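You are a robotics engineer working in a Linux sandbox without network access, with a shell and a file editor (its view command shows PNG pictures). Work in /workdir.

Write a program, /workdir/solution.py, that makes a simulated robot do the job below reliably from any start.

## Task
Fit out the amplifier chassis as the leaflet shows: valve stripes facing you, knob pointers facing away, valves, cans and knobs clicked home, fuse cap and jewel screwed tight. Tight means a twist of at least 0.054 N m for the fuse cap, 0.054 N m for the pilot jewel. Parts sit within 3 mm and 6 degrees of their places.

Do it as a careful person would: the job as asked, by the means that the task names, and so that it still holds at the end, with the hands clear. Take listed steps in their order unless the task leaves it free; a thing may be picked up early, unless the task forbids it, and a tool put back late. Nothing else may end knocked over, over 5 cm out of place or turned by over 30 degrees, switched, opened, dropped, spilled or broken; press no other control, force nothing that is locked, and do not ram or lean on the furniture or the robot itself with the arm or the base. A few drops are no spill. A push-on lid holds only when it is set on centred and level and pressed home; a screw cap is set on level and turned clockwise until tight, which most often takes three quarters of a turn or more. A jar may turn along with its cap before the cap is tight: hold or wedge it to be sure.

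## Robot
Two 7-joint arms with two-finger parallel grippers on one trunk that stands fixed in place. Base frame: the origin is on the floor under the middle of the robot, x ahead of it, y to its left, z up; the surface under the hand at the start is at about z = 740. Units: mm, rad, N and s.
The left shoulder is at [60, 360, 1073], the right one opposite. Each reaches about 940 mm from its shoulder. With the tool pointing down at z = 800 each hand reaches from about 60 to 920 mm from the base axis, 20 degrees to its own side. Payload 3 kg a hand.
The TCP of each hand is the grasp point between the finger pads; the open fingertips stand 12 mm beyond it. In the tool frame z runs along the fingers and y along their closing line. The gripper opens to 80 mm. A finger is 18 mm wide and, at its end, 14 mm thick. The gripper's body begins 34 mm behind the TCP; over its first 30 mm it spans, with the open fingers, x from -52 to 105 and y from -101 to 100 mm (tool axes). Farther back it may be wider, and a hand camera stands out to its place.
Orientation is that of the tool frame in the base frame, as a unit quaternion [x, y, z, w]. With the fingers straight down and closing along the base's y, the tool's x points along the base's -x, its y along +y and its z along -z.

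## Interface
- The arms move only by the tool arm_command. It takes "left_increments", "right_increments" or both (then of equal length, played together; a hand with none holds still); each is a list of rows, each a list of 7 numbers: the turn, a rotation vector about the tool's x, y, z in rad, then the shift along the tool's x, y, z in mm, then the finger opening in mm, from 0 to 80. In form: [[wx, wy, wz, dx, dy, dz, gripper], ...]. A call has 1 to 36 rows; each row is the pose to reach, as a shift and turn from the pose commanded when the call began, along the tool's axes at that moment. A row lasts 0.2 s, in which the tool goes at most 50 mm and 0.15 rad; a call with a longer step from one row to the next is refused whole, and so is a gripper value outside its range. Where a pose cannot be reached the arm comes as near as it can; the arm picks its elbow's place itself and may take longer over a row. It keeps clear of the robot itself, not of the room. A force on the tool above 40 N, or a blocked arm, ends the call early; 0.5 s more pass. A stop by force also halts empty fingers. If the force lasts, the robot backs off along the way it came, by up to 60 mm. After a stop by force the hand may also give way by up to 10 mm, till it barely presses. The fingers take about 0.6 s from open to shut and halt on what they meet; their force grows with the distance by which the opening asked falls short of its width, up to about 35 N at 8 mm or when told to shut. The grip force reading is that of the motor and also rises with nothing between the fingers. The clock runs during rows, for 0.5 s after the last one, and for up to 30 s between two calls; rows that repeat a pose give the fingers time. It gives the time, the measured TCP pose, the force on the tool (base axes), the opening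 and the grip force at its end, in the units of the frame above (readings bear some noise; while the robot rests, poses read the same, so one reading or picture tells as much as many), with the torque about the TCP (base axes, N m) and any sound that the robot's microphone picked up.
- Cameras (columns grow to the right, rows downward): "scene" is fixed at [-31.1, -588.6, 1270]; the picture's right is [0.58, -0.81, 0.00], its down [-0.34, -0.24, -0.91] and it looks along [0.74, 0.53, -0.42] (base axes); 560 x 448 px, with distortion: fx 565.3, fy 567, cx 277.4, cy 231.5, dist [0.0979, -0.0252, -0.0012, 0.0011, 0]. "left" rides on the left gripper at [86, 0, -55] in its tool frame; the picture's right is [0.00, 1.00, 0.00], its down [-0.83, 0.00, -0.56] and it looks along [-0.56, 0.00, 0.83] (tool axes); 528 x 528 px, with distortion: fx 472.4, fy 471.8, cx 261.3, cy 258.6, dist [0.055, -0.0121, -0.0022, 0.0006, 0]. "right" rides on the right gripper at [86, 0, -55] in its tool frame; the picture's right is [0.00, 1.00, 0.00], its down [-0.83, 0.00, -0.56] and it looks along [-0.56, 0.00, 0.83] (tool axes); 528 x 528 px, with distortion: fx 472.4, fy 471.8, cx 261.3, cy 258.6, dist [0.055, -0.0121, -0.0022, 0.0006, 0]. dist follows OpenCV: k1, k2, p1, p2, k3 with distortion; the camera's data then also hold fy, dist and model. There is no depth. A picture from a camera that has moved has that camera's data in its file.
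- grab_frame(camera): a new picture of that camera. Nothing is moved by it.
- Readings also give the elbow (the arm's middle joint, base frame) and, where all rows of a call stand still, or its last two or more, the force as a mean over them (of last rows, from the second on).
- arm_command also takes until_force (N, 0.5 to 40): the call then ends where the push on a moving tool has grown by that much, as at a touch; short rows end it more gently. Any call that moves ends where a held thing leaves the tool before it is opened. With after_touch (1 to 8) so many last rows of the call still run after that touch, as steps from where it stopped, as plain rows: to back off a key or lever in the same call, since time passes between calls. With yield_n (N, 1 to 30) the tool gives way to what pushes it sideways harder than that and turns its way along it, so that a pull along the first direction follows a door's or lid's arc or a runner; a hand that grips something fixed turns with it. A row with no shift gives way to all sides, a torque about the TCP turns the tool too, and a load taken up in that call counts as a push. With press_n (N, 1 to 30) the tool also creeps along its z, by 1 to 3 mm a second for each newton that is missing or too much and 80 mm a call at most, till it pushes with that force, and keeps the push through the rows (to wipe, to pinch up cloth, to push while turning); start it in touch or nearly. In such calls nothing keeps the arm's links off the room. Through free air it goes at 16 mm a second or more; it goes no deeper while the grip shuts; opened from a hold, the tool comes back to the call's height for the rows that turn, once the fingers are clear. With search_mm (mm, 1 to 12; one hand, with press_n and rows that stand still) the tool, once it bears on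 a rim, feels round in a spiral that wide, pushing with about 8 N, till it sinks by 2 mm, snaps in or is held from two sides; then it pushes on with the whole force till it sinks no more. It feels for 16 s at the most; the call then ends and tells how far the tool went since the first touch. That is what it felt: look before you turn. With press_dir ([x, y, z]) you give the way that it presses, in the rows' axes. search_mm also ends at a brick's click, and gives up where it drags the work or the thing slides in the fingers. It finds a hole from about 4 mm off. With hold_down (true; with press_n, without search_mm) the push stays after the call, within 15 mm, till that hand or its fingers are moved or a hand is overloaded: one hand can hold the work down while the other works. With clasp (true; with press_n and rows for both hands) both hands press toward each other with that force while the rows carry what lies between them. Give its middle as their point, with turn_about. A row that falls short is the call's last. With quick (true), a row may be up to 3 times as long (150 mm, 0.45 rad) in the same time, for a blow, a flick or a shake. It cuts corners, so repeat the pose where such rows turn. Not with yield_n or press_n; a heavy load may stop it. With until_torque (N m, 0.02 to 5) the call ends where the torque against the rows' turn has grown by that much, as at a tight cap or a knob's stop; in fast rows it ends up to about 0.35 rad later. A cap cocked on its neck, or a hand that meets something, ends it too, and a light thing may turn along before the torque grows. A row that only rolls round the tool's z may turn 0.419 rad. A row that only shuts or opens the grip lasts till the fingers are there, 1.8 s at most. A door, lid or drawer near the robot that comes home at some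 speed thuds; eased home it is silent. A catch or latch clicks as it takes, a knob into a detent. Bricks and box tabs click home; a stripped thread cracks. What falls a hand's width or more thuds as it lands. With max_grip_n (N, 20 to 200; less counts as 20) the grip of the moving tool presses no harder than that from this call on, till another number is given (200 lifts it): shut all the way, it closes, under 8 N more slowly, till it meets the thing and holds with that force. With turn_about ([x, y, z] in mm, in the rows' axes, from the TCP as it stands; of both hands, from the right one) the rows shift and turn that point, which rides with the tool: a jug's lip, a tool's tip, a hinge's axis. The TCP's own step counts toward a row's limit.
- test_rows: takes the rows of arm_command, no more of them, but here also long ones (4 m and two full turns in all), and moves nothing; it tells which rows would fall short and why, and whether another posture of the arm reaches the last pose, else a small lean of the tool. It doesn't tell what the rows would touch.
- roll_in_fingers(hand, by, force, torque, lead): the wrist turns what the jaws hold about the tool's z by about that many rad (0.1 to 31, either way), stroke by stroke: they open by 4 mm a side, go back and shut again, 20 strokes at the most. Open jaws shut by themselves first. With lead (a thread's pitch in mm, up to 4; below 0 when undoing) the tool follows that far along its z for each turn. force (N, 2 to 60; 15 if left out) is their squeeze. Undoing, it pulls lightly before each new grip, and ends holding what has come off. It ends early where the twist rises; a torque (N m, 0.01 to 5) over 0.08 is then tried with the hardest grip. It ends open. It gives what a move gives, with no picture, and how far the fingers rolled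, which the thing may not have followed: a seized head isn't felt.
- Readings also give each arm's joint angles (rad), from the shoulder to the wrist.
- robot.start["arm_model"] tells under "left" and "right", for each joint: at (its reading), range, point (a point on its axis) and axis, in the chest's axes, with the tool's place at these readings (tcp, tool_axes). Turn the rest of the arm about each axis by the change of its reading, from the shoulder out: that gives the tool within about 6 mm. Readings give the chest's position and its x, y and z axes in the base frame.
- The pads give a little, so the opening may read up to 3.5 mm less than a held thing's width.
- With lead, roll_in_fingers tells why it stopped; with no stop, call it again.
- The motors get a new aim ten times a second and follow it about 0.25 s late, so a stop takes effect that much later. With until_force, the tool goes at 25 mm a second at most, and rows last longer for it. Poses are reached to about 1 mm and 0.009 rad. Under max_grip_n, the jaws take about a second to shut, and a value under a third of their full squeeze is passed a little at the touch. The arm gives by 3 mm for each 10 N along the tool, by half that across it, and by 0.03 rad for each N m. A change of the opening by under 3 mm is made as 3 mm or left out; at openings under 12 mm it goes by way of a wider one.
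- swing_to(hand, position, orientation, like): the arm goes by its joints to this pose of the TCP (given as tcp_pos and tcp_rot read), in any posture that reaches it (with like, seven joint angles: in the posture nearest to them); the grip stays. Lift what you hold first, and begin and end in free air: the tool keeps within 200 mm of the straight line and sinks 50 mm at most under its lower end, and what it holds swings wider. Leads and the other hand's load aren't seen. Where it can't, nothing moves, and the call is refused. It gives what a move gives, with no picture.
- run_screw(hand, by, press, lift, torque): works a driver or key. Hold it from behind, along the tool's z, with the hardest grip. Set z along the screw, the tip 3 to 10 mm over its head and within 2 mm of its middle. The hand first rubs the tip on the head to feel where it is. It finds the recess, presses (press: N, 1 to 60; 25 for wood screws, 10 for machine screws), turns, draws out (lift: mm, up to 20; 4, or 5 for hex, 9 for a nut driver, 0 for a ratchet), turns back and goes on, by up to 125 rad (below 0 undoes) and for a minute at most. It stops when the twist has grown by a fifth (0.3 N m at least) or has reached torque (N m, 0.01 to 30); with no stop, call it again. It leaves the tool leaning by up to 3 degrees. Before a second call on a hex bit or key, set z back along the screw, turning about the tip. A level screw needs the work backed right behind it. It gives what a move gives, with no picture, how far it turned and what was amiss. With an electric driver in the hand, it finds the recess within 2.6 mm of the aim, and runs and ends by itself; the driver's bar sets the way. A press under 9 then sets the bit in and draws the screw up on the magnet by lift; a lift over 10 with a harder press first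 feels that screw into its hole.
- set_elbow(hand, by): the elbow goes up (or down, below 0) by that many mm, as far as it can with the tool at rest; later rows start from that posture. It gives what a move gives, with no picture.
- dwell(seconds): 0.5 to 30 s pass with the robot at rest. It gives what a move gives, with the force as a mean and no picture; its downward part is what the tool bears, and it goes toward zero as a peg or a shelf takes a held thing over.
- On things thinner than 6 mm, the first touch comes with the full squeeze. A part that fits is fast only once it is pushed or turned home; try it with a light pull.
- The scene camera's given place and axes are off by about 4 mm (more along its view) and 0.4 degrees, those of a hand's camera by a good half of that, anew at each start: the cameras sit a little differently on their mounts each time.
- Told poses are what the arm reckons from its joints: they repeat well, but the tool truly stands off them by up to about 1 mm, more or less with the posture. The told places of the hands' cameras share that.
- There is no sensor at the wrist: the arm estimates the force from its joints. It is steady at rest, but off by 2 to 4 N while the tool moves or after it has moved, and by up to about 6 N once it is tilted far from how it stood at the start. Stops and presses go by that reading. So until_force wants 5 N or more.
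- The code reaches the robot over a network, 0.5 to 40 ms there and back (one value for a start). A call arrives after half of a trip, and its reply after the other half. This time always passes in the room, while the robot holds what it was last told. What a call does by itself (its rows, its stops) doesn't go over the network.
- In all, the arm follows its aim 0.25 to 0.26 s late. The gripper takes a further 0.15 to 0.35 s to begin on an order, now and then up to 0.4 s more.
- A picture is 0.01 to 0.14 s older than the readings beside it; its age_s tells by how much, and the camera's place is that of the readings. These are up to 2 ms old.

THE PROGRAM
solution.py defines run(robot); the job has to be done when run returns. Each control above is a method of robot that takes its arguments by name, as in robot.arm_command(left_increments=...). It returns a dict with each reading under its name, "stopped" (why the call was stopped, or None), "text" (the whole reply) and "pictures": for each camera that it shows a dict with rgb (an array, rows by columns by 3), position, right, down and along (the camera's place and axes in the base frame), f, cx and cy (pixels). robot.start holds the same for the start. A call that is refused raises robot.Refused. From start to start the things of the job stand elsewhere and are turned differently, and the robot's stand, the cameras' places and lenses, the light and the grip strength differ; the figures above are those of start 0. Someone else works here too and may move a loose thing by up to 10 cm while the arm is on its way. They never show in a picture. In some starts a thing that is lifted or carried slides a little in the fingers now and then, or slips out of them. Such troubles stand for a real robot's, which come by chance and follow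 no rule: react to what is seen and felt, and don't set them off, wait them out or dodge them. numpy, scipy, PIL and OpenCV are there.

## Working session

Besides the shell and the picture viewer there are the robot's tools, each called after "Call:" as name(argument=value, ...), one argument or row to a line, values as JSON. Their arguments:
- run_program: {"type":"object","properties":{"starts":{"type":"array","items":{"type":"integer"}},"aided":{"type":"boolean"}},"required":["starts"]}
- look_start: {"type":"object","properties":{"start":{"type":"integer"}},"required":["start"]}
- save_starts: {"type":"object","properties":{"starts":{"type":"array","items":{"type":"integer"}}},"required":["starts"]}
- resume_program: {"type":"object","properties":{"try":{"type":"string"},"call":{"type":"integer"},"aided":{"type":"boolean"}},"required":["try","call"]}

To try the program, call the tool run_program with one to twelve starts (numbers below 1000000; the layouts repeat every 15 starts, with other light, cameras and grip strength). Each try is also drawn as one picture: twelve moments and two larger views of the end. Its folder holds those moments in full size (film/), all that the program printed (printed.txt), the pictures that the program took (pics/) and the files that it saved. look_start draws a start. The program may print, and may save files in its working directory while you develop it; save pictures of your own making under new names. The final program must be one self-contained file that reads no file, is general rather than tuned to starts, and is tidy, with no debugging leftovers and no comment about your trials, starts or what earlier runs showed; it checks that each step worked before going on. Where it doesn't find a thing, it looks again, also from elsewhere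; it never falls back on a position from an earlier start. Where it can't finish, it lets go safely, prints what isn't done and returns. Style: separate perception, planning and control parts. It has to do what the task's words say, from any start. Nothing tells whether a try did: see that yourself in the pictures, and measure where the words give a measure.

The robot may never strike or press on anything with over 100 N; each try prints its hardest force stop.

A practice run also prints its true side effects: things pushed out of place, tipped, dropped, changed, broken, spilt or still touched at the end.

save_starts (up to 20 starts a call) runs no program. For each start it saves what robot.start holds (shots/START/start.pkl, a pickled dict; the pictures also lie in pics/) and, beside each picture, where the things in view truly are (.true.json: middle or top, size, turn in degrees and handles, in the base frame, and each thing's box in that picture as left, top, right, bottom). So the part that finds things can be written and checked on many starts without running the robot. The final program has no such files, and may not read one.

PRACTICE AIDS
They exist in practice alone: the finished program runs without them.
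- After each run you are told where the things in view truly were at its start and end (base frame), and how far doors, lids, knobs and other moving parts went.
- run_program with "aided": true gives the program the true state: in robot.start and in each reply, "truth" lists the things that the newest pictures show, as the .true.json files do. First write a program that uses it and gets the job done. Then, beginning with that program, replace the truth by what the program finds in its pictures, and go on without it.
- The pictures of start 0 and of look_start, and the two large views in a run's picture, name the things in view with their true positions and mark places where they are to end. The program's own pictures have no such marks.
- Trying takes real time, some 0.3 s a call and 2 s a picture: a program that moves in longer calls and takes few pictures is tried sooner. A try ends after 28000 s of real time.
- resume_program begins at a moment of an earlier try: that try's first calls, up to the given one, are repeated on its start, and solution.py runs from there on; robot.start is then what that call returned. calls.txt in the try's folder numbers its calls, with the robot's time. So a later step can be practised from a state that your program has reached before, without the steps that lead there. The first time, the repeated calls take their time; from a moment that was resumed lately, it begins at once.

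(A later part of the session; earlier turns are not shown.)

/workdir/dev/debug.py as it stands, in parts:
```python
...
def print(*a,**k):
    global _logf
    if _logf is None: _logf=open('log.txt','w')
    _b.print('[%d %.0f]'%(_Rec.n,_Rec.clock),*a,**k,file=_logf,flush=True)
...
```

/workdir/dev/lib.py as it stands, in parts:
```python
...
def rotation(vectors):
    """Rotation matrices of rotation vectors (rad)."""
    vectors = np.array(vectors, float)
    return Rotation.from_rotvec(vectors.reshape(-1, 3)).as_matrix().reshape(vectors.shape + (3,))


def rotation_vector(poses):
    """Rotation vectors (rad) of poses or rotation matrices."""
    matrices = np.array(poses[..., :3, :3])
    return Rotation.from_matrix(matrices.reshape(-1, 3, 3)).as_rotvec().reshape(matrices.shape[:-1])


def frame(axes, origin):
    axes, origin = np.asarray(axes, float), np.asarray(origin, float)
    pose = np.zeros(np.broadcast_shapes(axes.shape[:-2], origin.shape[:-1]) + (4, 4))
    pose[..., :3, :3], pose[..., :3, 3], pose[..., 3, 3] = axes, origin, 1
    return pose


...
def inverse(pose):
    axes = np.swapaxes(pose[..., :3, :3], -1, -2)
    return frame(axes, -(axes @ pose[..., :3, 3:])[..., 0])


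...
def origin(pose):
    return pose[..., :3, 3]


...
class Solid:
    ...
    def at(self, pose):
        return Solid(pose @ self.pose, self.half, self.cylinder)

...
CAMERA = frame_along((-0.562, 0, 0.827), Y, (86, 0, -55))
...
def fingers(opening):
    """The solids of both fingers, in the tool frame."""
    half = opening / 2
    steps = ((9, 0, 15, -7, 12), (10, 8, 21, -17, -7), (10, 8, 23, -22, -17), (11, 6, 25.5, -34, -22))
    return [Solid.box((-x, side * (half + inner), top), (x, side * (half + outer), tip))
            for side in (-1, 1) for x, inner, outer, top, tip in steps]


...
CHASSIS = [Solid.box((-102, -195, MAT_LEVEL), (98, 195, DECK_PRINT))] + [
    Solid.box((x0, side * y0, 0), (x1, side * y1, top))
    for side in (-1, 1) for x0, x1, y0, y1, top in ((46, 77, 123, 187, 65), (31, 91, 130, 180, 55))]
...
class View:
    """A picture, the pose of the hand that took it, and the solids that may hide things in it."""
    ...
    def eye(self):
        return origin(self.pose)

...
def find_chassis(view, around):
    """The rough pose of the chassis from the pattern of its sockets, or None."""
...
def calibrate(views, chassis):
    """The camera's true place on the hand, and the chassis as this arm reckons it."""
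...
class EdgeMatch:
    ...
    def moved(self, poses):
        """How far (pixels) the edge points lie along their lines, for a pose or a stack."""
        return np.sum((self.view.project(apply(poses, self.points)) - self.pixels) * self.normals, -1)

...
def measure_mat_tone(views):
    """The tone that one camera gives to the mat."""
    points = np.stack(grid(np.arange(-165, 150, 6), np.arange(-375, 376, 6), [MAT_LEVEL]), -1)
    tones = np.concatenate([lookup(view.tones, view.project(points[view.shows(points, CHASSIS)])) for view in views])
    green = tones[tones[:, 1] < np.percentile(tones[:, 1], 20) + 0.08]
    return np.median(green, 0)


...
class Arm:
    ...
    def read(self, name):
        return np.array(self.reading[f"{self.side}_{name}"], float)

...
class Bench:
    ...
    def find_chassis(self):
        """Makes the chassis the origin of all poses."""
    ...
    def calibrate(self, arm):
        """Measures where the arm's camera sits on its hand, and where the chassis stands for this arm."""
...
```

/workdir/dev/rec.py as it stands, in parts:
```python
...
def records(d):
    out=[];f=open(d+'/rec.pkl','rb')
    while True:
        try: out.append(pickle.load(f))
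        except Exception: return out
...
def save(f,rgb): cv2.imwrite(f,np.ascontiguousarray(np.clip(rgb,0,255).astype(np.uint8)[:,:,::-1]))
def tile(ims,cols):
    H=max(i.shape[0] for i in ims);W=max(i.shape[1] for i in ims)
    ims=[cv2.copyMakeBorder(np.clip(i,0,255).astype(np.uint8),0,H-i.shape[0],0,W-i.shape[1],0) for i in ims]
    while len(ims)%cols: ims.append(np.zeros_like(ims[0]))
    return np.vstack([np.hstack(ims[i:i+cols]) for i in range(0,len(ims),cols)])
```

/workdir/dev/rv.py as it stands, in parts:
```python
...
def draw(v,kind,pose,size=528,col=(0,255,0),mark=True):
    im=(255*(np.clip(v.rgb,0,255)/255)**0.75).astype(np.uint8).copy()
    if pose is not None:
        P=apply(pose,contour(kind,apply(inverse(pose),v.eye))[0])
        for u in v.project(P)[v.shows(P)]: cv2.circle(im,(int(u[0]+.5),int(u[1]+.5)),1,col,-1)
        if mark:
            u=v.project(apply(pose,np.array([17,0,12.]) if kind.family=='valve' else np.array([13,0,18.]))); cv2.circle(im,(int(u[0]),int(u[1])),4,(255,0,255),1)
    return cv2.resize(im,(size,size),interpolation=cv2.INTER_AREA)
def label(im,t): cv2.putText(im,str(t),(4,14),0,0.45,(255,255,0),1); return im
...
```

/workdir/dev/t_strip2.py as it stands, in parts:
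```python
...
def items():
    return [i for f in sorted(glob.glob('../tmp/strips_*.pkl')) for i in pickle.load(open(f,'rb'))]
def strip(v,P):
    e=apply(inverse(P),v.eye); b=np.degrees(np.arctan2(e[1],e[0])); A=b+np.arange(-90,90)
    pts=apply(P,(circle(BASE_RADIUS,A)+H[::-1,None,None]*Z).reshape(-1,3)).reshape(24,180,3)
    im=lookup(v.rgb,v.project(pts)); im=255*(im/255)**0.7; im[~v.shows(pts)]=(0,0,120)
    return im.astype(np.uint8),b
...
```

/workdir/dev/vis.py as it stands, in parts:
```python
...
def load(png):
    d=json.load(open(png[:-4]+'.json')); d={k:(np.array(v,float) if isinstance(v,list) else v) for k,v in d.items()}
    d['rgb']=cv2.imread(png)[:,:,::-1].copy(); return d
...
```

```bash
cd /workdir/dev; export OMP_NUM_THREADS=1; cat > t_tq.py <<'EOF'
from rv import *
import sys,re
for d in sorted(glob.glob('/workdir/runs/017_*')+glob.glob('/workdir/runs/019_*')+glob.glob('/workdir/runs/020_*')):
    R=[r for r in records(d)[1:] if 'refused' not in r[2]]; out=[]; lastk=-99
    for k,(name,kw,r) in enumerate(R):
        if name=='roll_in_fingers': out.append('[%s%s]'%('T' if 'twist' in (r['stopped'] or '') else '',re.search(r'strokes: (\d)',r['text']).group(1)))
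        if kw.get('max_grip_n')==26:
            side='left' if 'left_increments' in kw else 'right'
            if k-lastk>20: out.append('\n    ')
            lastk=k; t=lambda i:R[i][2][side+'_wrist_torque'][2]
            out.append('%d'%round(100*(t(k)-t(k+1))))
    print(d[-12:],' '.join(out))
EOF
python3 t_tq.py | cut -c1-200
```

```text
017_start122 
     5 5 1 2 -2 0 1 0 -1 -1 1 -2 [1] 16 [T2] 40 
     -2 5 0 -1 -2 1 -1 2 -12 -1 -2 5 [T2] 2
017_start123 
     -3 5 1 -1 -2 -2 0 -1 -1 4 -1 5 [T2] 18 
     0 -1 -1 5 1 2 -2 -4 -3 -1 0 12 [T2] 7
017_start124 
     4 -3 6 -2 -4 1 -2 -7 -4 -11 1 13 [T2] 19 
     -1 -22 0 4 1 0 1 1 2 -1 -7 23 [T2] 8
017_start125 
     1 0 0 -1 0 1 0 0 -1 0 -3 8 [T2] 26 
     2 -6 11 -5 -6 0 4 -1 -2 3 -2 18 [T2] 3
017_start126 
     6 0 1 -1 0 23 6 0 4 9 0 3 [T2] 31 
     12 -1 -5 -1 -1 -7 -3 -1 -4 0 12 6 [T2] -2
017_start127 
     -1 1 -7 2 4 1 -2 -3 -2 -4 0 12 [T2] 20 
     2 -7 -6 -3 -3 -10 2 4 -3 -1 -2 8 [T2] 5
017_start128 
     0 -1 6 -4 2 -2 0 1 -4 0 0 32 [T2] 1 
     -2 0 0 1 -2 -1 0 -1 -2 -1 -2 1 -3 -1 -1 5 -4 1 -2 -1 -12 -4 -1 8 [T2] 16
017_start129 
     0 1 4 -2 7 9 2 18 [T2] 1 
     -1 0 -11 -5 0 0 -5 4 0 0 5 9 [T2] -8
017_start130 
     -1 -19 14 5 13 14 [T2] 28 
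     -1 -6 -1 0 -17 0 -28 0 -1 -12 -1 21 [T2]
017_start131 
019_start132 
     8 -10 8 1 10 15 -11 11 3 -1 7 -1 [1] -6 [T2] -12 
     -4 -12 -1 1 2 -13 -3 9 -1 9 2 14 [T2] 12
019_start133 
019_start134 
     1 -14 -1 -4 -17 -3 -1 2 -2 6 0 -1 [T2] 0 
     -1 -22 0 0 18 -5 2 -1 15 -11 -10 -2 2 -3 19 8 0 -2 8 -33 1 -3 2 -4 [T2] 8
019_start135 
     -1 0 1 -10 -6 -10 -1 -1 0 6 0 0 [T2] 14 
     5 -2 0 0 1 0 13 -3 1 1 0 22 [T2] 21
019_start136 
     3 -3 8 1 -4 -2 -2 -7 -4 2 -2 1 [1] 10 [2] 11 [2] 12 [2] 11 [2] 12 [2] 13 [2] 9 [2] 3 [2] 6 [T2] 14 
     3 1 -1 1 0 0 0 0 -1 2 -3 -1 [1] 8 [T2] -2
019_start137 
     1 -4 -2 0 0 -12 -1 2 -2 -4 3 -3 [T2] 39 
     -1 -2 -3 -2 -2 1 -5 -2 -2 -3 0 3 [T2] 16
019_start138 
     -1 -4 3 0 5 -6 -2 1 0 -1 0 1 [T2] 22 
     0 2 -1 0 7 -2 1 -3 -8 -2 -5 0 [1] 8 [1] 8 [T2] 4
019_start139 
     1 -7 0 0 1 -2 -1 -1 -3 -7 1 10 [T2] 32 
     -10 -8 2 4 3 1 1 3 0 -2 1
019_start140 
     2 -1 -2 0 -2 -19 -1 3 -1 4 -17 2 [T2] 23 
     1 10 2 0 -5 14 18 0 -24 1 -3 -9 [1] 1 [T2] 22
019_start141 
020_start142 
     -3 -1 -1 -2 4 -1 -2 -3 1 -1 -1 30 [T2] 27 
     0 -1 -6 -2 0 1 0 0 -3 0 -10 -1 0 -1 -9 1 -1 0 -1 6 -1 -2 8 7 [T2] 10
020_start143 
     0 3 -10 -1 -1 0 0 0 2 9 -2 17 [T2] 7 
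     1 -2 -2 2 -1 -3 -2 -1 0 4 1 0 -1 2 4 -5 0 9 6 -2 -2 -2 0 19 [T2] 6
020_start144 
     -3 -5 -1 7 1 3 -2 3 -2 0 0 0 [T2] 18 
     -10 -3 -2 2 -4 -1 -2 -1 0 -1 -3 2 -3 -3 4 -2 17 -6 -1 -2 -8 2 -4 4 [T2] 16
020_start145 
     0 -3 1 0 -9 -3 1 5 2 0 -6 11 [T2] 19 
     0 -8 0 -9 -4 0 1 -2 4 -1 -4 0 -6 -1 -7 0 -2 2 -1 -2 -7 1 -3 9 [T2] 9
020_start146 
     3 -1 -3 17 -1 13 -2 -13 -7 -3 -1 16 [T2] -9 
     5 -2 -3 -2 -5 0 10 -2 1 1 -2 -1 -1 -7 0 -1 27 -2 -9 -2 -1 -1 1 2 [T2] 21
020_start148 
     0 -8 0 2 0 -1 1 0 4 4 2 14 [T2] -4 
     3 -2 4 -5 1 -7 3 2 2 -1 -1 8 1 7 10 -6 -2 -2 -1 1 -1 3 3 19 [T2] 0
020_start149 
     9 -1 -1 -1 -2 9 -1 6 1 -1 -3 10 [T2] -6 
     10 -9 -11 0 0 -3 -1 -2 -5 -4 -1 -1 -2 0 -1 -2 -3 -1 -18 1 -1 -3 -12 1 [T2] 14
020_start150 
     3 9 6 12 6 1 [T2] 26 
     -1 1 -1 -3 1 -3 -1 -3 0 -2 1 -2 -2 1 0 -1 1 -2 -1 -1 0 -1 -4 7 [1] -3 [T2] 5
020_start151 
     -3 0 0 -2 0 -4 0 -1 -1 -9 1 -2 [1] 4 [2] 0 [2] 5 [2] 4 [T2] 7 
     0 3 1 3 5 -2 6 -6 0 -4 -1 -3 -4 10 -1 1 0 -2 0 -4 7 0 4 13 [T2] 4
020_start156 
     -1 0 -1 -1 -2 2 -2 -2 -1 -2 -1 8 [1] 3 [1] 0 [1] 7 [1] 2 [T2] 10 
     -1 3 3 3 0 -4 -6 -1 -2 0 2 3 -7 -1 -1 -1 -3 6 4 -5 -2 -2 0 12 [T2] 25
```

```bash
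cd /workdir/dev; export OMP_NUM_THREADS=1; cat > fv.py <<'EOF'
# views of runs of the final build (no recording)
from ds import *
import json,functools
def raw(run):
    d='/workdir/runs/'+run; out={}
    for f in sorted(glob.glob(d+'/pics/*.png'),key=lambda f:int(os.path.basename(f).split('_')[0])):
        n,side=os.path.basename(f)[:-4].split('_')
        if n=='000': continue
        p=json.load(open(f[:-4]+'.json')); cam=frame(rotation(rotation_vector(np.array([p['right'],p['down'],p['along']]).T)),p['position'])
        out[int(n)]=(side,f,p,cam@inverse(CAMERA))
    return out
def mk(f,p,tool,mount,op=80,fixed=CHASSIS,tone=None):
    p=dict(p,rgb=cv2.imread(f)[:,:,::-1].copy()); return View(p,tool,mount,[s.at(tool) for s in fingers(op)],fixed,tone)
@functools.cache
def setup(run):
    c='/workdir/tmp/cal_%s.pkl'%run; R=raw(run)
    if os.path.exists(c): return R,pickle.load(open(c,'rb'))
    ns=list(R); side,f,p,t=R[ns[0]]; C=find_chassis(mk(f,p,t,CAMERA,fixed=()),(610,60)); cal={}
    for s in ('right','left'):
        own=[n for n in ns[1:] if R[n][0]==s][:11]
        mount,ch=calibrate([mk(R[n][1],R[n][2],inverse(C)@R[n][3],CAMERA) for n in own[:7]],np.eye(4)); base=inverse(C@ch)
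        cal[s]=(base,mount,measure_mat_tone([mk(R[n][1],R[n][2],base@R[n][3],mount) for n in own[7:]]))
    pickle.dump(cal,open(c,'wb')); return R,cal
def fview(run,n,op=80):
    R,cal=setup(run); side,f,p,t=R[n]; base,mount,tone=cal[side]; v=mk(f,p,base@t,mount,op,CHASSIS,tone); v.side=side; v.n=n; return v
if __name__=='__main__':
    import sys; from rv import draw,label
    run=sys.argv[3]; save('/workdir/tmp/m.png',tile([label(draw(fview(run,int(n)),None,None,int(sys.argv[1])),n) for n in sys.argv[4:]],int(sys.argv[2])))
EOF
python3 - <<'EOF'
from fv import *
np.set_printoptions(precision=0,suppress=True,linewidth=200)
for run in ('021_start157',):
    R,cal=setup(run); print({s:origin(inverse(c[0])) for s,c in cal.items()})
    for n,(side,f,p,t) in list(R.items())[95:160]:
        T=cal[side][0]@t; print(n,side[0],origin(T),end=' | ')
EOF
```

```text
{'right': array([599.,  75., 806.]), 'left': array([598.,  75., 803.])}
404 l [-109.  -25.   98.] | 405 r [-111.  -85.  156.] | 408 l [-110.  -25.   98.] | 409 r [-109.  -87.  156.] | 412 l [-110.  -25.   98.] | 413 r [-110.  -86.  154.] | 425 r [-110.  -50.  120.] | 430 r [-110.  -57.  114.] | 431 l [-109.   -1.  152.] | 442 l [-110.  -17.  104.] | 445 l [-110.  -17.  104.] | 446 r [-112. -104.  131.] | 449 l [-110.  -17.  104.] | 450 r [-110. -105.  130.] | 458 r [-110.  -58.  114.] | 461 r [-110.  -58.  114.] | 462 l [-160.  -17.  118.] | 468 r [-108.  -58.  115.] | 469 l [-135.   -8.  150.] | 478 l [-112.  -19.  107.] | 483 l [-109.  -21.   96.] | 484 r [-110.  -87.  161.] | 496 r [-109.  -50.  122.] | 499 r [ -9. 139.  91.] | 509 r [ -8. 140. 109.] | 513 l [ 84. 235.  56.] | 516 l [ 35. 243.  42.] | 527 l [ 99. 296.   9.] | 529 l [ 93. 247.  52.] | 538 l [114. 292.   8.] | 540 l [105. 221.  54.] | 550 l [126. 303.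  10.] | 552 l [113. 192.  90.] | 555 l [131. 206.  16.] | 561 l [141. 204.  36.] | 566 l [-108.  -41.   93.] | 567 r [-111.  -88.  132.] | 571 l [ -86. -321.   -1.] | 579 l [ -99. -308.   55.] | 582 l [-130. -340.   48.] | 585 l [-120. -319.   13.] | 593 l [-107. -320.   34.] | 598 l [-109.  -22.   99.] | 599 r [-112.  -91.  150.] | 602 l [-109.  -22.   99.] | 603 r [-111.  -92.  148.] | 613 r [-110.  -52.  119.] | 616 r [-8. 59. 92.] | 637 r [-190.  -66.  221.] | 639 r [-152. -281.  226.] | 641 r [ -42. -313.  226.] | 643 r [  40. -268.  219.] | 647 l [-182.  110.  225.] | 649 l [-141.  351.  224.] | 651 l [-34. 409. 222.] | 653 l [ 77. 349. 222.] | 655 l [  5. 151. 103.] | 659 l [-10.  39.  97.] | 661 l [-40.  75. 240.] | 663 l [-53.  13. 231.] | 667 r [-254.  -93.  211.] | 669 r [-222. -282.  205.] | 671 r [-113. -313.  206.] | 673 r [  -2. -282.  207.] | 678 l [-261.   82.  200.] | 
```

```bash
cd /workdir/dev; export OMP_NUM_THREADS=1; rm -f ../tmp/m.png; python3 fv.py 400 3 021_start157 613 616 655 659 661 663; sed -n 612,640p ../runs/021_start157/calls.txt | awk '{printf "%s:%s:%s  ", $1,$2,substr($4,1,4)} END{print ""}'
```

```text
612:1271.2:arm_  613:1274.6:arm_  614:1276.3:set_  615:1276.3:grab  616:1278.4:arm_  617:1278.4:grab  618:1280.5:arm_  619:1280.5:grab  620:1281.9:arm_  621:1281.9:grab  622:1284.6:arm_  623:1286.0:set_  624:1288.9:arm_  625:1290.2:set_  626:1290.2:grab  627:1291.0:set_  628:1293.0:arm_  629:1293.1:grab  630:1294.6:arm_  631:1294.6:grab  632:1296.1:arm_  633:1296.1:grab  634:1316.2:arm_  635:1316.2:grab  636:1319.0:arm_  637:1319.0:grab  638:1323.6:arm_  639:1323.6:grab  640:1325.0:arm_  
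```

View /workdir/tmp/m.png

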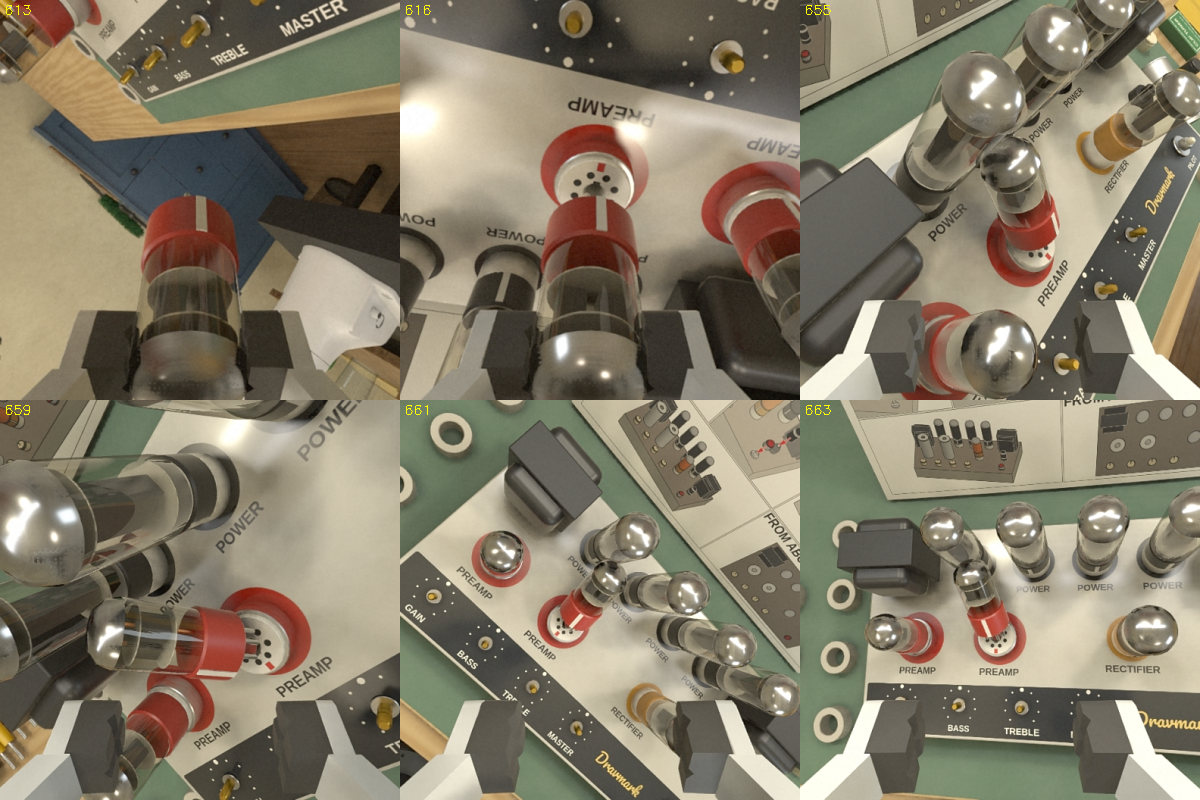

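```bash
cd /workdir/dev; export OMP_NUM_THREADS=1; cat >> fv.py <<'EOF'
EOF
cat > fcalls.py <<'EOF'
from fv import *
import sys
np.set_printoptions(precision=0,suppress=True,linewidth=200)
run,lo,hi=sys.argv[1],int(sys.argv[2]),int(sys.argv[3]); R,cal=setup(run); ns=iter(R); t0=0; cur=0
for l in open('/workdir/runs/%s/calls.txt'%run):
    w=l.split(); t=float(w[1]); s='%s:%s%.1f'%(w[0],w[3][:3],t-t0); t0=t
    if w[3]=='grab_frame':
        cur=next(ns); side,f,p,T=R[cur]; s='\n[pic %d %s %s t%.0f]'%(cur,side[0],origin(cal[side][0]@T),t)
    if lo<=cur<=hi: print(s,end=' ')
EOF
python3 fcalls.py 021_start157 598 665; echo; python3 fcalls.py 021_start166 400 560
```

```text
[pic 598 l [-109.  -22.   99.] t1148] 
[pic 599 r [-112.  -91.  150.] t1148] 550:arm0.8 551:arm2.1 
[pic 602 l [-109.  -22.   99.] t1151] 
[pic 603 r [-111.  -92.  148.] t1151] 554:arm0.9 555:arm0.7 556:arm2.1 557:arm1.7 558:arm1.1 559:arm1.5 560:arm0.7 561:arm3.9 562:set1.5 
[pic 613 r [-110.  -52.  119.] t1165] 564:arm5.8 565:set1.5 
[pic 616 r [-8. 59. 92.] t1172] 567:arm1.0 568:arm0.7 569:arm0.9 570:arm1.9 571:arm1.2 572:arm2.1 573:arm1.3 574:arm3.9 575:arm0.9 576:arm1.5 577:arm1.1 578:arm2.2 579:arm1.7 580:arm3.9 581:arm0.9 582:arm2.0 583:arm1.1 584:arm1.4 585:arm2.7 
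[pic 637 r [-190.  -66.  221.] t1204] 587:arm2.7 
[pic 639 r [-152. -281.  226.] t1207] 589:arm1.3 
[pic 641 r [ -42. -313.  226.] t1208] 591:arm2.9 
[pic 643 r [  40. -268.  219.] t1211] 593:arm4.1 594:set1.6 595:arm2.8 
[pic 647 l [-182.  110.  225.] t1220] 597:arm2.2 
[pic 649 l [-141.  351.  224.] t1222] 599:arm2.1 
[pic 651 l [-34. 409. 222.] t1224] 601:arm1.5 
[pic 653 l [ 77. 349. 222.] t1226] 603:arm15.8 
[pic 655 l [  5. 151. 103.] t1242] 605:arm8.2 606:arm4.9 
[pic 659 l [-10.  39.  97.] t1255] 608:arm5.4 
[pic 661 l [-40.  75. 240.] t1260] 610:arm2.3 
[pic 663 l [-53.  13. 231.] t1263] 612:arm8.6 613:arm3.4 614:set1.7 

[pic 405 r [-109.   -9.  122.] t677] 
[pic 406 l [-110.   57.  134.] t677] 364:arm1.0 365:arm2.4 366:arm2.3 367:arm1.1 368:arm1.6 369:arm0.7 370:arm3.3 
[pic 414 l [-114.   22.  101.] t690] 372:arm0.8 373:arm3.9 
[pic 417 l [-114.   22.  101.] t695] 
[pic 418 r [-108.  -47.  158.] t695] 376:arm0.9 377:arm0.7 378:arm0.7 379:arm2.2 380:arm1.6 381:arm1.1 382:arm1.6 383:arm0.7 384:arm4.0 
[pic 428 r [-111.  -10.  125.] t708] 386:arm3.9 
[pic 430 r [ -8. 140.  92.] t712] 388:arm1.0 389:arm0.8 390:arm0.7 391:arm1.5 392:arm1.2 393:arm2.2 394:arm1.3 395:arm1.5 396:arm1.7 
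[pic 441 r [ -8. 140. 111.] t724] 398:arm7.8 399:set1.0 400:arm3.1 
[pic 445 l [ 23. 281.  72.] t736] 402:arm3.3 
[pic 447 l [ 87. 295.  53.] t739] 404:arm4.7 405:arm4.8 
[pic 450 l [ 41. 255.  64.] t749] 407:arm1.0 408:arm2.1 409:arm1.7 410:arm2.2 
[pic 456 l [ 41. 255.  84.] t756] 412:arm1.0 413:arm4.0 414:arm3.8 
[pic 460 l [-110.   19.  125.] t765] 
[pic 461 r [-111.  -45.  133.] t765] 417:arm0.8 418:arm0.7 419:arm0.7 420:arm2.4 421:arm1.4 422:arm1.1 423:arm1.6 424:arm0.7 425:arm3.9 
[pic 471 r [-110.  -11.   97.] t778] 427:arm0.8 428:arm0.8 429:arm4.0 
[pic 475 r [-110.  -10.   96.] t784] 
[pic 476 l [-109.   56.  158.] t784] 432:arm0.8 433:arm0.7 434:arm2.4 435:arm1.1 436:arm1.1 437:arm1.5 438:arm0.8 439:arm3.9 
[pic 486 l [-110.   19.  124.] t796] 441:arm3.0 
[pic 488 l [-9. 60. 90.] t799] 443:arm1.0 444:arm0.8 445:arm0.7 446:arm1.8 447:arm1.3 448:arm1.2 449:arm2.1 450:arm1.3 451:arm1.4 452:arm1.7 
[pic 499 l [ -8.  59. 110.] t813] 454:arm10.2 455:set1.2 
[pic 502 l [-140. -256.   59.] t824] 457:arm6.9 
[pic 504 l [-171. -256.   59.] t831] 459:arm5.2 460:arm1.3 461:set1.2 
[pic 509 l [-170. -268.   20.] t839] 463:arm0.8 464:arm2.2 465:arm1.4 466:arm3.1 
[pic 514 l [-102. -266.   40.] t846] 468:arm1.2 469:arm4.9 470:arm3.7 
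[pic 518 l [-111.   20.   98.] t856] 
[pic 519 r [-111.  -42.  159.] t856] 473:arm0.8 474:arm0.7 475:arm2.4 476:arm1.4 477:arm1.1 478:arm1.5 479:arm0.8 480:arm3.9 
[pic 528 r [-110.   -9.  123.] t869] 482:arm4.6 
[pic 530 r [-11. 140. 160.] t874] 484:arm1.4 485:arm0.7 486:arm0.8 487:arm6.1 488:arm2.1 489:arm1.4 490:arm1.3 491:arm1.7 
[pic 540 r [-11. 140. 116.] t889] 493:arm4.8 494:set1.6 
[pic 543 r [ 117. -266.   63.] t895] 496:arm5.0 
[pic 545 r [  96. -236.   63.] t900] 498:arm5.5 499:arm6.3 
[pic 548 r [  80. -253.   19.] t912] 501:arm1.0 502:arm0.7 503:arm0.7 504:arm2.1 505:arm1.7 506:arm1.8 
[pic 555 r [  86. -251.   39.] t920] 508:arm1.6 509:arm8.2 510:arm0.7 511:arm3.7 
```

```bash
cd /workdir/dev; cat > t_click.py <<'EOF'
import glob,re
for d in sorted(glob.glob('/workdir/runs/017_*')+glob.glob('/workdir/runs/019_*')+glob.glob('/workdir/runs/020_*')):
    L=open(d+'/log.txt').read().splitlines(); seat=''; out=[]
    for i,l in enumerate(L):
        if '=====' in l:
            if out and ('p2.5' in ' '.join(out) or ('preamp' in seat and ALLP)): print(d[-3:],seat,' '.join(out))
            seat=l.split('===== ')[1].replace(' valve at','').replace('screening ',''); out=[]; ALLP=True
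        if ' grip ' in l: g=l
        if 'touch at' in l:
            m=re.search(r'^\[(\d+).*grip (\w).*agree (\S+) moved.*\] (\S+) deg (.*)',g); out.append('\n      %s %s a%s %sd %s t%s'%(*m.groups(),re.search(r'touch at (\S+)',l).group(1)))
        if 'pressing' in l: out.append(re.search(r'\[([^\[]*)\] \[',l.split('pressing')[1]).group(1).replace('  ',' ').strip().join('()') if 0 else '('+','.join('%.0f'%float(x) for x in re.search(r'\[([^\]]*)\]',l.split('pressing')[1]).group(1).split())+')')
        if 'pressed' in l: m=re.search(r'pressed (\S+) to (\S+) (\[.*?\])',l); out.append('p%s:%s%s'%(m.group(1),m.group(2),'!' if 'snap' in m.group(3) else ''))
EOF
python3 t_click.py | sed -e ':a;N;$!ba;s/ \n      / /g' | cut -c1-330
```

```text
122 preamp (-10, 140) 438 r a0.58 0.5d s63 p-2 r-34 t12.6 445 r a0.56 1.5d s63 p-0 r-36 t11.5 (-4,-5,24) p0:5.9 (-3,-0,14) (-9,-8,30) p2.5:0.6!
122 preamp (-10, 60) 497 r a0.53 0.3d s63 p-1 r-15 t6.7 (-4,-3,25) p0:1.1!
123 preamp (-10, 140) 324 r a0.63 0.1d s62 p-1 r-39 t11.5 (-3,-6,25) p0:6.1 (-1,-3,13) (-8,-11,32) p2.5:-0.5!
123 preamp (-10, 60) 427 l a0.60 1.0d s63 p-1 r-38 t10.0 (-3,1,27) p0:-0.3!
124 preamp (-10, 140) 328 l a0.60 0.9d s62 p-1 r12 t7.0 (-6,2,26) p0:1.3!
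124 preamp (-10, 60) 381 l a0.59 0.0d s62 p1 r-14 t5.5 (-6,4,26) p0:-0.1!
124 can at (-10, 140) 423 l a0.55 0.4d s68 p-1 r0 t11.5 (-9,3,25) p0:4.0 (1,2,13) (-10,5,30) p2.5:0.0!
125 power (62, -28) 297 r a0.54 0.7d s89 p-1 r-41 t9.7 (-5,-5,25) p0:5.6 (-4,-3,15) (-10,-5,30) p2.5:-0.9!
125 power (62, -84) 387 r a0.51 0.4d s86 p-1 r-41 t11.8 (-6,-3,24) p0:5.7 (-4,-3,14) (-10,-4,30) p2.5:1.1!
125 preamp (-10, 140) 482 r a0.56 0.4d s65 p-1 r0 t11.9 (-4,-6,24) p0:1.6!
125 preamp (-10, 60) 547 l a0.64 0.6d s65 p-1 r0 t8.8 (-4,4,26) p0:0.9!
126 preamp (-10, 140) 335 l a0.58 1.1d s62 p-2 r-0 t11.3 (-7,3,27) p0:1.8!
126 preamp (-10, 60) 434 r a0.61 0.2d s63 p-1 r13 t5.5 (-6,-7,27) p0:0.4!
127 preamp (-10, 140) 518 r a0.64 0.7d s61 p-1 r-13 t7.8 (-4,-8,27) p0:1.4!
127 preamp (-10, 60) 619 l a0.60 0.2d s62 p-1 r-13 t6.1 (-4,5,25) p0:0.4!
128 preamp (-10, 140) 505 l a0.59 0.3d s62 p-1 r-44 t11.3 (-2,-1,26) p0:5.7 (1,-1,14) (-1,-1,31) p2.5:4.1 (-2,0,14) (-4,-2,30) p5:1.6 527 l a0.62 2.3d s59 p1 r-45 t10.0 (-4,3,25) p0:-0.3!
128 preamp (-10, 60) 600 r a0.58 0.1d s63 p-1 r12 t5.5 (-4,-5,26) p0:-0.0!
129 preamp (-10, 140) 426 l a0.61 0.6d s62 p-1 r1 t8.7 (-3,2,26) p0:1.1!
129 preamp (-10, 60) 495 r a0.63 0.2d s63 p-0 r-1 t6.2 (-5,-8,25) p0:0.4!
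130 preamp (-10, 140) 362 l a0.64 0.1d s62 p-1 r-44 t10.7 (-7,0,27) p0:1.1!
130 preamp (-10, 60) 410 r a0.61 0.2d s63 p-1 r-38 t10.3 (-2,-1,20) p0:0.2!
131 preamp (-10, 140) 362 l a0.63 0.6d s61 p-2 r-33 t11.1 (-3,0,26) p0:6.2 (-2,1,13) (-1,-0,30) p2.5:4.8 (-3,-3,12) (-6,-0,30) p5:2.7 384 l a0.61 4.9d s59 p3 r-34 t10.4 (-3,-0,25) p0:4.3 (0,-1,16) (-7,1,29) p2.5:-0.7!
131 preamp (-10, 60) 438 r a0.62 0.1d s62 p-1 r-10 t6.5 (-4,-6,25) p0:0.7!
132 power (62, -28) 280 r a0.61 0.2d s88 p-1 r-38 t9.9 (-4,-3,24) p0:4.1 (-0,-2,13) (-7,-6,29) p2.5:-1.2!
132 preamp (-10, 140) 442 l a0.58 0.5d s62 p-1 r-45 t11.4 (-2,-4,22) p0:5.4 (-1,-0,11) (-3,-2,30) p2.5:4.3 (-3,0,14) (-2,-0,30) p5:3.4 464 l a0.58 3.3d s59 p2 r-46 t11.0 (-1,-0,25) p0:5.3 (0,-1,15) (-7,4,30) p2.5:0.4!
132 preamp (-10, 60) 538 r a0.56 0.3d s63 p-1 r1 t5.9 (-8,-7,26) p0:0.3!
133 power (62, 28) 141 l a0.64 0.1d s86 p-0 r-39 t10.7 (-2,1,24) p0:4.5 (1,1,14) (-3,3,31) p2.5:-0.2!
134 preamp (-10, 140) 411 r a0.63 1.0d s61 p-2 r12 t8.2 (1,-4,26) p0:5.5 (1,-1,15) (1,-4,30) p2.5:4.3 (3,-2,14) (1,-4,31) p5:0.9 433 r a0.58 4.8d s59 p3 r14 t8.1 (-0,-2,25) p0:-1.2!
134 preamp (-10, 60) 488 l a0.59 0.3d s63 p-1 r-14 t9.9 (-4,4,26) p0:0.1!
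135 preamp (-10, 140) 330 r a0.60 0.4d s62 p-1 r-36 t11.4 (-3,-0,25) p0:0.9!
135 preamp (-10, 60) 411 l a0.66 0.6d s61 p-2 r11 t10.0 (-7,4,25) p0:0.5!
136 preamp (-10, 140) 399 r a0.58 0.6d s62 p-2 r-41 t11.6 (-3,-4,20) p0:0.7!
136 preamp (-10, 60) 458 l a0.59 0.5d s63 p-1 r-11 t5.8 (-4,6,26) p0:-0.1!
137 preamp (-10, 140) 423 r a0.60 0.4d s62 p-1 r-27 t11.7 (-4,-3,20) p0:1.0!
137 preamp (-10, 60) 477 r a0.54 0.1d s61 p1 r-17 t7.0 (-3,-3,21) p0:1.3 (-3,-2,14) (-10,-6,32) p2.5:0.9!
138 preamp (-10, 140) 367 r a0.64 0.7d s61 p-1 r12 t10.3 (-5,-4,26) p0:0.8!
138 preamp (-10, 60) 471 l a0.63 1.0d s63 p-0 r-36 t9.8 (-3,2,26) p0:0.5!
139 preamp (-10, 140) 417 l a0.60 0.9d s62 p-1 r-0 t7.6 (2,2,26) p0:4.7 (1,0,13) (-6,4,30) p2.5:-0.1!
139 preamp (-10, 60) 476 l a0.59 0.1d s64 p-1 r-12 t5.7 (-3,6,26) p0:0.7!
140 preamp (-10, 140) 350 r a0.62 0.4d s63 p-1 r-0 t10.9 (-2,-5,24) p0:0.9!
140 preamp (-10, 60) 408 l a0.63 0.5d s62 p-2 r-12 t6.8 (-5,5,26) p0:1.2!
141 preamp (-10, 140) 425 r a0.64 0.4d s61 p-1 r2 t11.2 (-5,-3,25) p0:1.1!
141 preamp (-10, 60) 504 r a0.63 0.4d s62 p-1 r10 t6.9 (-3,-1,25) p0:5.1 (-1,1,13) (-5,-5,30) p2.5:0.1!
142 preamp (-10, 140) 384 r a0.64 0.6d s62 p-2 r-3 t6.7 (-6,-5,26) p0:1.1!
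142 preamp (-10, 60) 481 l a0.62 0.2d s63 p-1 r-13 t5.8 (-7,4,26) p0:0.2!
143 preamp (-10, 140) 448 l a0.63 0.4d s62 p-1 r-44 t7.1 (-2,-0,26) p0:5.3 (-1,-1,16) (-3,-1,29) p2.5:3.4 (-1,-1,12) (-9,2,30) p5:-2.3!
143 preamp (-10, 60) 534 r a0.57 0.6d s62 p-1 r-30 t9.9 (-9,-8,26) p0:-0.1!
144 preamp (-10, 140) 428 l a0.60 0.4d s64 p-1 r-47 t10.3 (0,0,24) p0:4.3 (1,2,13) (-4,3,28) p2.5:-2.2!
144 preamp (-10, 60) 528 r a0.64 0.2d s62 p-1 r11 t6.5 (-2,-5,26) p0:1.0!
145 preamp (-10, 140) 346 l a0.62 0.2d s62 p-1 r-43 t11.0 (-1,-2,26) p0:4.8 (-1,-1,17) (-5,2,28) p2.5:-1.1!
145 preamp (-10, 60) 401 r a0.58 0.8d s61 p-2 r-3 t6.6 (-6,-7,27) p0:0.9!
146 preamp (-10, 140) 344 l a0.65 0.1d s64 p-2 r-27 t11.3 (-4,-1,27) p0:6.8 (-1,-1,15) (-2,-1,29) p2.5:5.5 (-1,0,12) (-3,-1,31) p5:3.8 366 l a0.65 6.9d s62 p5 r-27 t9.0 (-8,0,26) p0:0.4!
146 preamp (-10, 60) 416 r a0.62 0.1d s61 p-1 r-14 t6.4 (-5,-4,26) p0:0.7!
148 preamp (-10, 140) 333 r a0.62 0.5d s63 p-1 r6 t8.5 (1,-6,25) p0:5.6 (4,1,12) (-3,-3,30) p2.5:0.6!
148 preamp (-10, 60) 393 r a0.61 0.9d s64 p-2 r0 t5.6 (-4,-5,26) p0:0.3!
149 preamp (-10, 140) 463 r a0.63 0.3d s61 p-1 r-36 t11.5 (-2,-3,22) p0:1.6!
149 preamp (-10, 60) 520 l a0.55 0.6d s63 p-2 r-12 t6.2 (-5,2,27) p0:0.4!
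150 rectifier (-10, -56) 258 r a0.63 0.1d s71 p-0 r37 t6.4 (-2,-2,27) p0:3.9 (2,-0,12) (-8,-2,29) p2.5:-0.4!
150 preamp (-10, 140) 393 l a0.62 0.6d s61 p-2 r-0 t11.4 (0,0,25) p0:4.8 (1,1,16) (-4,2,29) p2.5:-0.0!
150 preamp (-10, 60) 468 l a0.64 0.2d s61 p-1 r2 t5.9 (-3,2,26) p0:0.6!
151 preamp (-10, 140) 349 r a0.64 1.1d s61 p-1 r-40 t7.7 (-6,-6,26) p0:0.9!
151 preamp (-10, 60) 408 l a0.60 0.5d s63 p-1 r-11 t10.4 (-3,4,27) p0:4.0 (-2,1,15) (-5,5,30) p2.5:-1.7!
156 power (62, -84) 235 r a0.55 0.1d s84 p1 r44 t9.9 (-1,-1,24) p0:3.9 (0,0,13) (-8,-3,30) p2.5:-0.3!
156 preamp (-10, 140) 336 r a0.57 0.8d s62 p-2 r-2 t11.4 (-2,-4,23) p0:1.0!
156 preamp (-10, 60) 381 r a0.56 0.4d s62 p-1 r-30 t10.4 (-2,-6,25) p0:-0.0!
```

```bash
cd /workdir/dev; cat > t_click2.py <<'EOF'
import glob,re,collections,numpy as np
np.set_printoptions(precision=2,suppress=True,linewidth=200)
D=collections.defaultdict(list)
for d in sorted(glob.glob('/workdir/runs/017_*')+glob.glob('/workdir/runs/019_*')+glob.glob('/workdir/runs/020_*')):
    first=None
    for l in open(d+'/log.txt'):
        if '=====' in l: first=None; p0=None
        if ' grip ' in l: side=re.search(r'grip (\w)',l).group(1)
        if 'touch at' in l and first is None: first=float(re.search(r'touch at (\S+)',l).group(1)); F=[float(x) for x in re.search(r'\) \[([^\]]*)\]',l).group(1).split()]
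        if 'pressed 0' in l and p0 is None: p0='snap' in l
        m=re.search(r'SEATED (.*\)) agree \S+ off \[([^\]]*)\] tilt (\S+) yaw (\S+)',l)
        if m and 'valve' in m.group(1): D[m.group(1),side].append([*map(float,m.group(2).split()),float(m.group(3)),float(m.group(4)),first,p0,*F])
for k in sorted(D): a=np.array(D[k]); print(k,len(a),'mean',a.mean(0),'sd',a.std(0)[:2])
EOF
python3 t_click2.py; cat t_aim.py | head -40; grep -n "===== preamp valve at (-10, 140)" -A75 ../runs/020_start146/log.txt | tail -32 | cut -c1-170
```

```text
('power valve at (62, -28)', 'l') 13 mean [-0.16 -0.18  0.32  0.45  0.01  8.03  1.   -0.32 -0.24  0.81] sd [0.47 0.45]
('power valve at (62, -28)', 'r') 17 mean [0.01 0.01 0.19 0.46 0.48 8.72 0.88 0.54 0.08 1.14] sd [0.33 0.33]
('power valve at (62, -84)', 'l') 10 mean [-0.62  0.22  0.66  0.47 -0.    7.12  1.    0.02 -0.03  0.51] sd [0.65 0.68]
('power valve at (62, -84)', 'r') 20 mean [-0.18 -0.1   0.38  0.49 -6.33  7.81  0.9   0.09  0.24  0.74] sd [0.59 0.45]
('power valve at (62, 28)', 'l') 12 mean [-0.02 -0.22  0.34  0.57  0.41  8.38  0.92  0.26  0.2   1.4 ] sd [0.14 0.23]
('power valve at (62, 28)', 'r') 18 mean [-0.14 -0.12  0.19  0.27  7.91  9.16  1.    0.16  0.28  1.06] sd [0.37 0.42]
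('power valve at (62, 84)', 'l') 13 mean [-0.35  0.01  0.68  0.58  0.04  6.72  1.    0.09 -0.18  0.91] sd [0.81 0.39]
('power valve at (62, 84)', 'r') 17 mean [ 0.03 -0.05  0.39  0.44  0.12  6.71  1.    0.19  0.15  1.09] sd [0.52 0.42]
('preamp valve at (-10, 140)', 'l') 13 mean [-0.52 -0.19  0.4   0.67 10.73 10.02  0.31  0.21 -0.39  1.34] sd [0.89 0.29]
('preamp valve at (-10, 140)', 'r') 16 mean [-0.33  0.03  0.26  0.91  0.3  10.31  0.75  0.35  0.69  1.05] sd [0.4  0.18]
('preamp valve at (-10, 60)', 'l') 14 mean [-0.11 -0.06  0.54  1.17  0.22  7.62  0.93 -0.01  0.3   1.29] sd [0.31 0.2 ]
('preamp valve at (-10, 60)', 'r') 15 mean [-0.55  0.01  0.41  0.86  0.45  7.06  0.87  0.37  0.69  0.97] sd [0.72 0.16]
('rectifier valve at (-10, -56)', 'l') 11 mean [-0.28 -0.27  0.48  0.65  0.1   6.57  1.   -0.58  0.16  0.5 ] sd [0.54 0.26]
('rectifier valve at (-10, -56)', 'r') 18 mean [-0.28 -0.07  0.53  0.73  0.08  6.83  0.94 -0.18  0.59  0.63] sd [0.58 0.33]
# errors of the grip at the seat: t_aim.py RUN
import sys,glob,re,numpy as np
for d in sorted(glob.glob(f'/workdir/runs/{sys.argv[1]}*')):
    L=open(d+'/log.txt').read().split('\n'); out=[]
    for i,l in enumerate(L):
        if 'touch at' in l:
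            j=max(k for k in range(i) if ' grip ' in L[k]); m=L[j+1]
            e=re.search(r'err \[(.*?)\]',m); kind=m.split('mine ')[1].split()[0]
            if kind in sys.argv[2:]:
                out.append('%s %s %s %s a%s t%s'%(l.split()[0][1:],kind[:3],[float(x) for x in e.group(1).split()] if e else None,' '.join(L[j].split()[-3:-1]),L[j].split()[6],l.split()[4]))
    print(d[-3:],' | '.join(out).replace(', ',' '))
199-[388 688] take left preamp valve opening 30.4
200-[390 690] grip left 1 agree 0.65 moved [ 2.3 -0.5 -1. ] 1.3 deg s16 p-89 r20
201-[390 690]    mine preamp [ 43.  291.4  33. ] ax [-0.97, 0.25, -0.02] mk ?-8
202-[390 690] visits ['s63 p0 r-25', 's63 p-90 r180', 's63 p-90 r-135']
203-[395 699] grip left 2 agree 0.55 moved [-3.5  0.1  2.5] 2.6 deg s19 p-92 r20
204-[395 699]    mine preamp [-109.5  -35.1  106.1] ax [-0.02, -0.73, 0.68] mk ?-43
205-[395 699] visits ['s63 p0 r12', 's63 p0 r0', 's63 p0 r-38']
206-[399 704] grip left 2 agree 0.54 moved [ 0.2  0.  -0.2] 0.3 deg s19 p-92 r-36
207-[399 704]    mine preamp [-109.5  -35.1  106.3] ax [-0.02, -0.73, 0.69] mk -30
208-[399 704] visits ['s63 p0 r-12', 's63 p0 r0', 's63 p0 r90']
209-[403 706] grip left 2 agree 0.52 moved [ 0.2  0.  -0. ] 0.2 deg s19 p-92 r-50
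210-[403 706]    mine preamp [-109.5  -35.1  106.5] ax [-0.02, -0.73, 0.68] mk -30
211-[408 712] take right preamp valve opening 28.1
212-[413 719] grip right 1 agree 0.67 moved [ 1.9  0.2 -2.5] 1.2 deg s61 p-1 r-12
213-[413 719]    mine preamp [-108.5  -38.   106.9] ax [0.0, -0.74, 0.68] mk -28
214-[415 726] elbow right rise 13 off [0.09, 0.0, -0.15, 0.0, 0.13, 0.0, -0.06] moved [0.51, 0.11]
215-[416 726] grip right 1 agree 0.62 moved [-0.6  0.1  0.6] 0.1 deg s61 p-1 r-14
216-[416 726]    mine preamp [-9.4 59.5 64.6] ax [0.0, -0.01, 1.0] mk -179
217-[422 733] touch at 6.4 nudge (0, 0) [1.  0.8 2. ]
218-[423 735]    >> arm_command ['heard: snap']
219-[423 735]    pressing [-5.4 -4.  25.9] [-0.29, 0.15, 0.11]
220-[424 737] pressed 0 to 0.7 ['heard: snap'] [-0.9 -0.6 11.6]
221-[427 740] SEATED preamp valve at (-10, 60) agree 0.63 off [ 0.1 -0.1  0.5] tilt 1.2 yaw -0.2
222-[427 740]    mine preamp [-9.3 60.1 39.5] ax [0.02, 0.0, 1.0] mk 180
223-[427 740] ===== screening can at (-10, 140)
224-[431 748]    mine screening [ -68.1 -377.4  -33.1] ax [0.28, 0.96, -0.0] mk ?-107
225-[431 748] PICK ('right', 's34 p90 r180', np.float64(55.1), 'cost 2.5 effort 1.1')
226-[434 758] track agree 0.38 colour 0.74 moved [-0.4 -1.  -0.2]
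227-[438 762] descent short 0.3
228-[439 764] take right screening can opening 39.4
229-[441 766] grip right 1 agree 0.69 moved [-0.9  0.1 -0.9] 0.4 deg s33 p89 r180
230-[441 766]    mine screening [ -68.1 -377.8   37.7] ax [0.27, 0.96, 0.01] mk ?86
```

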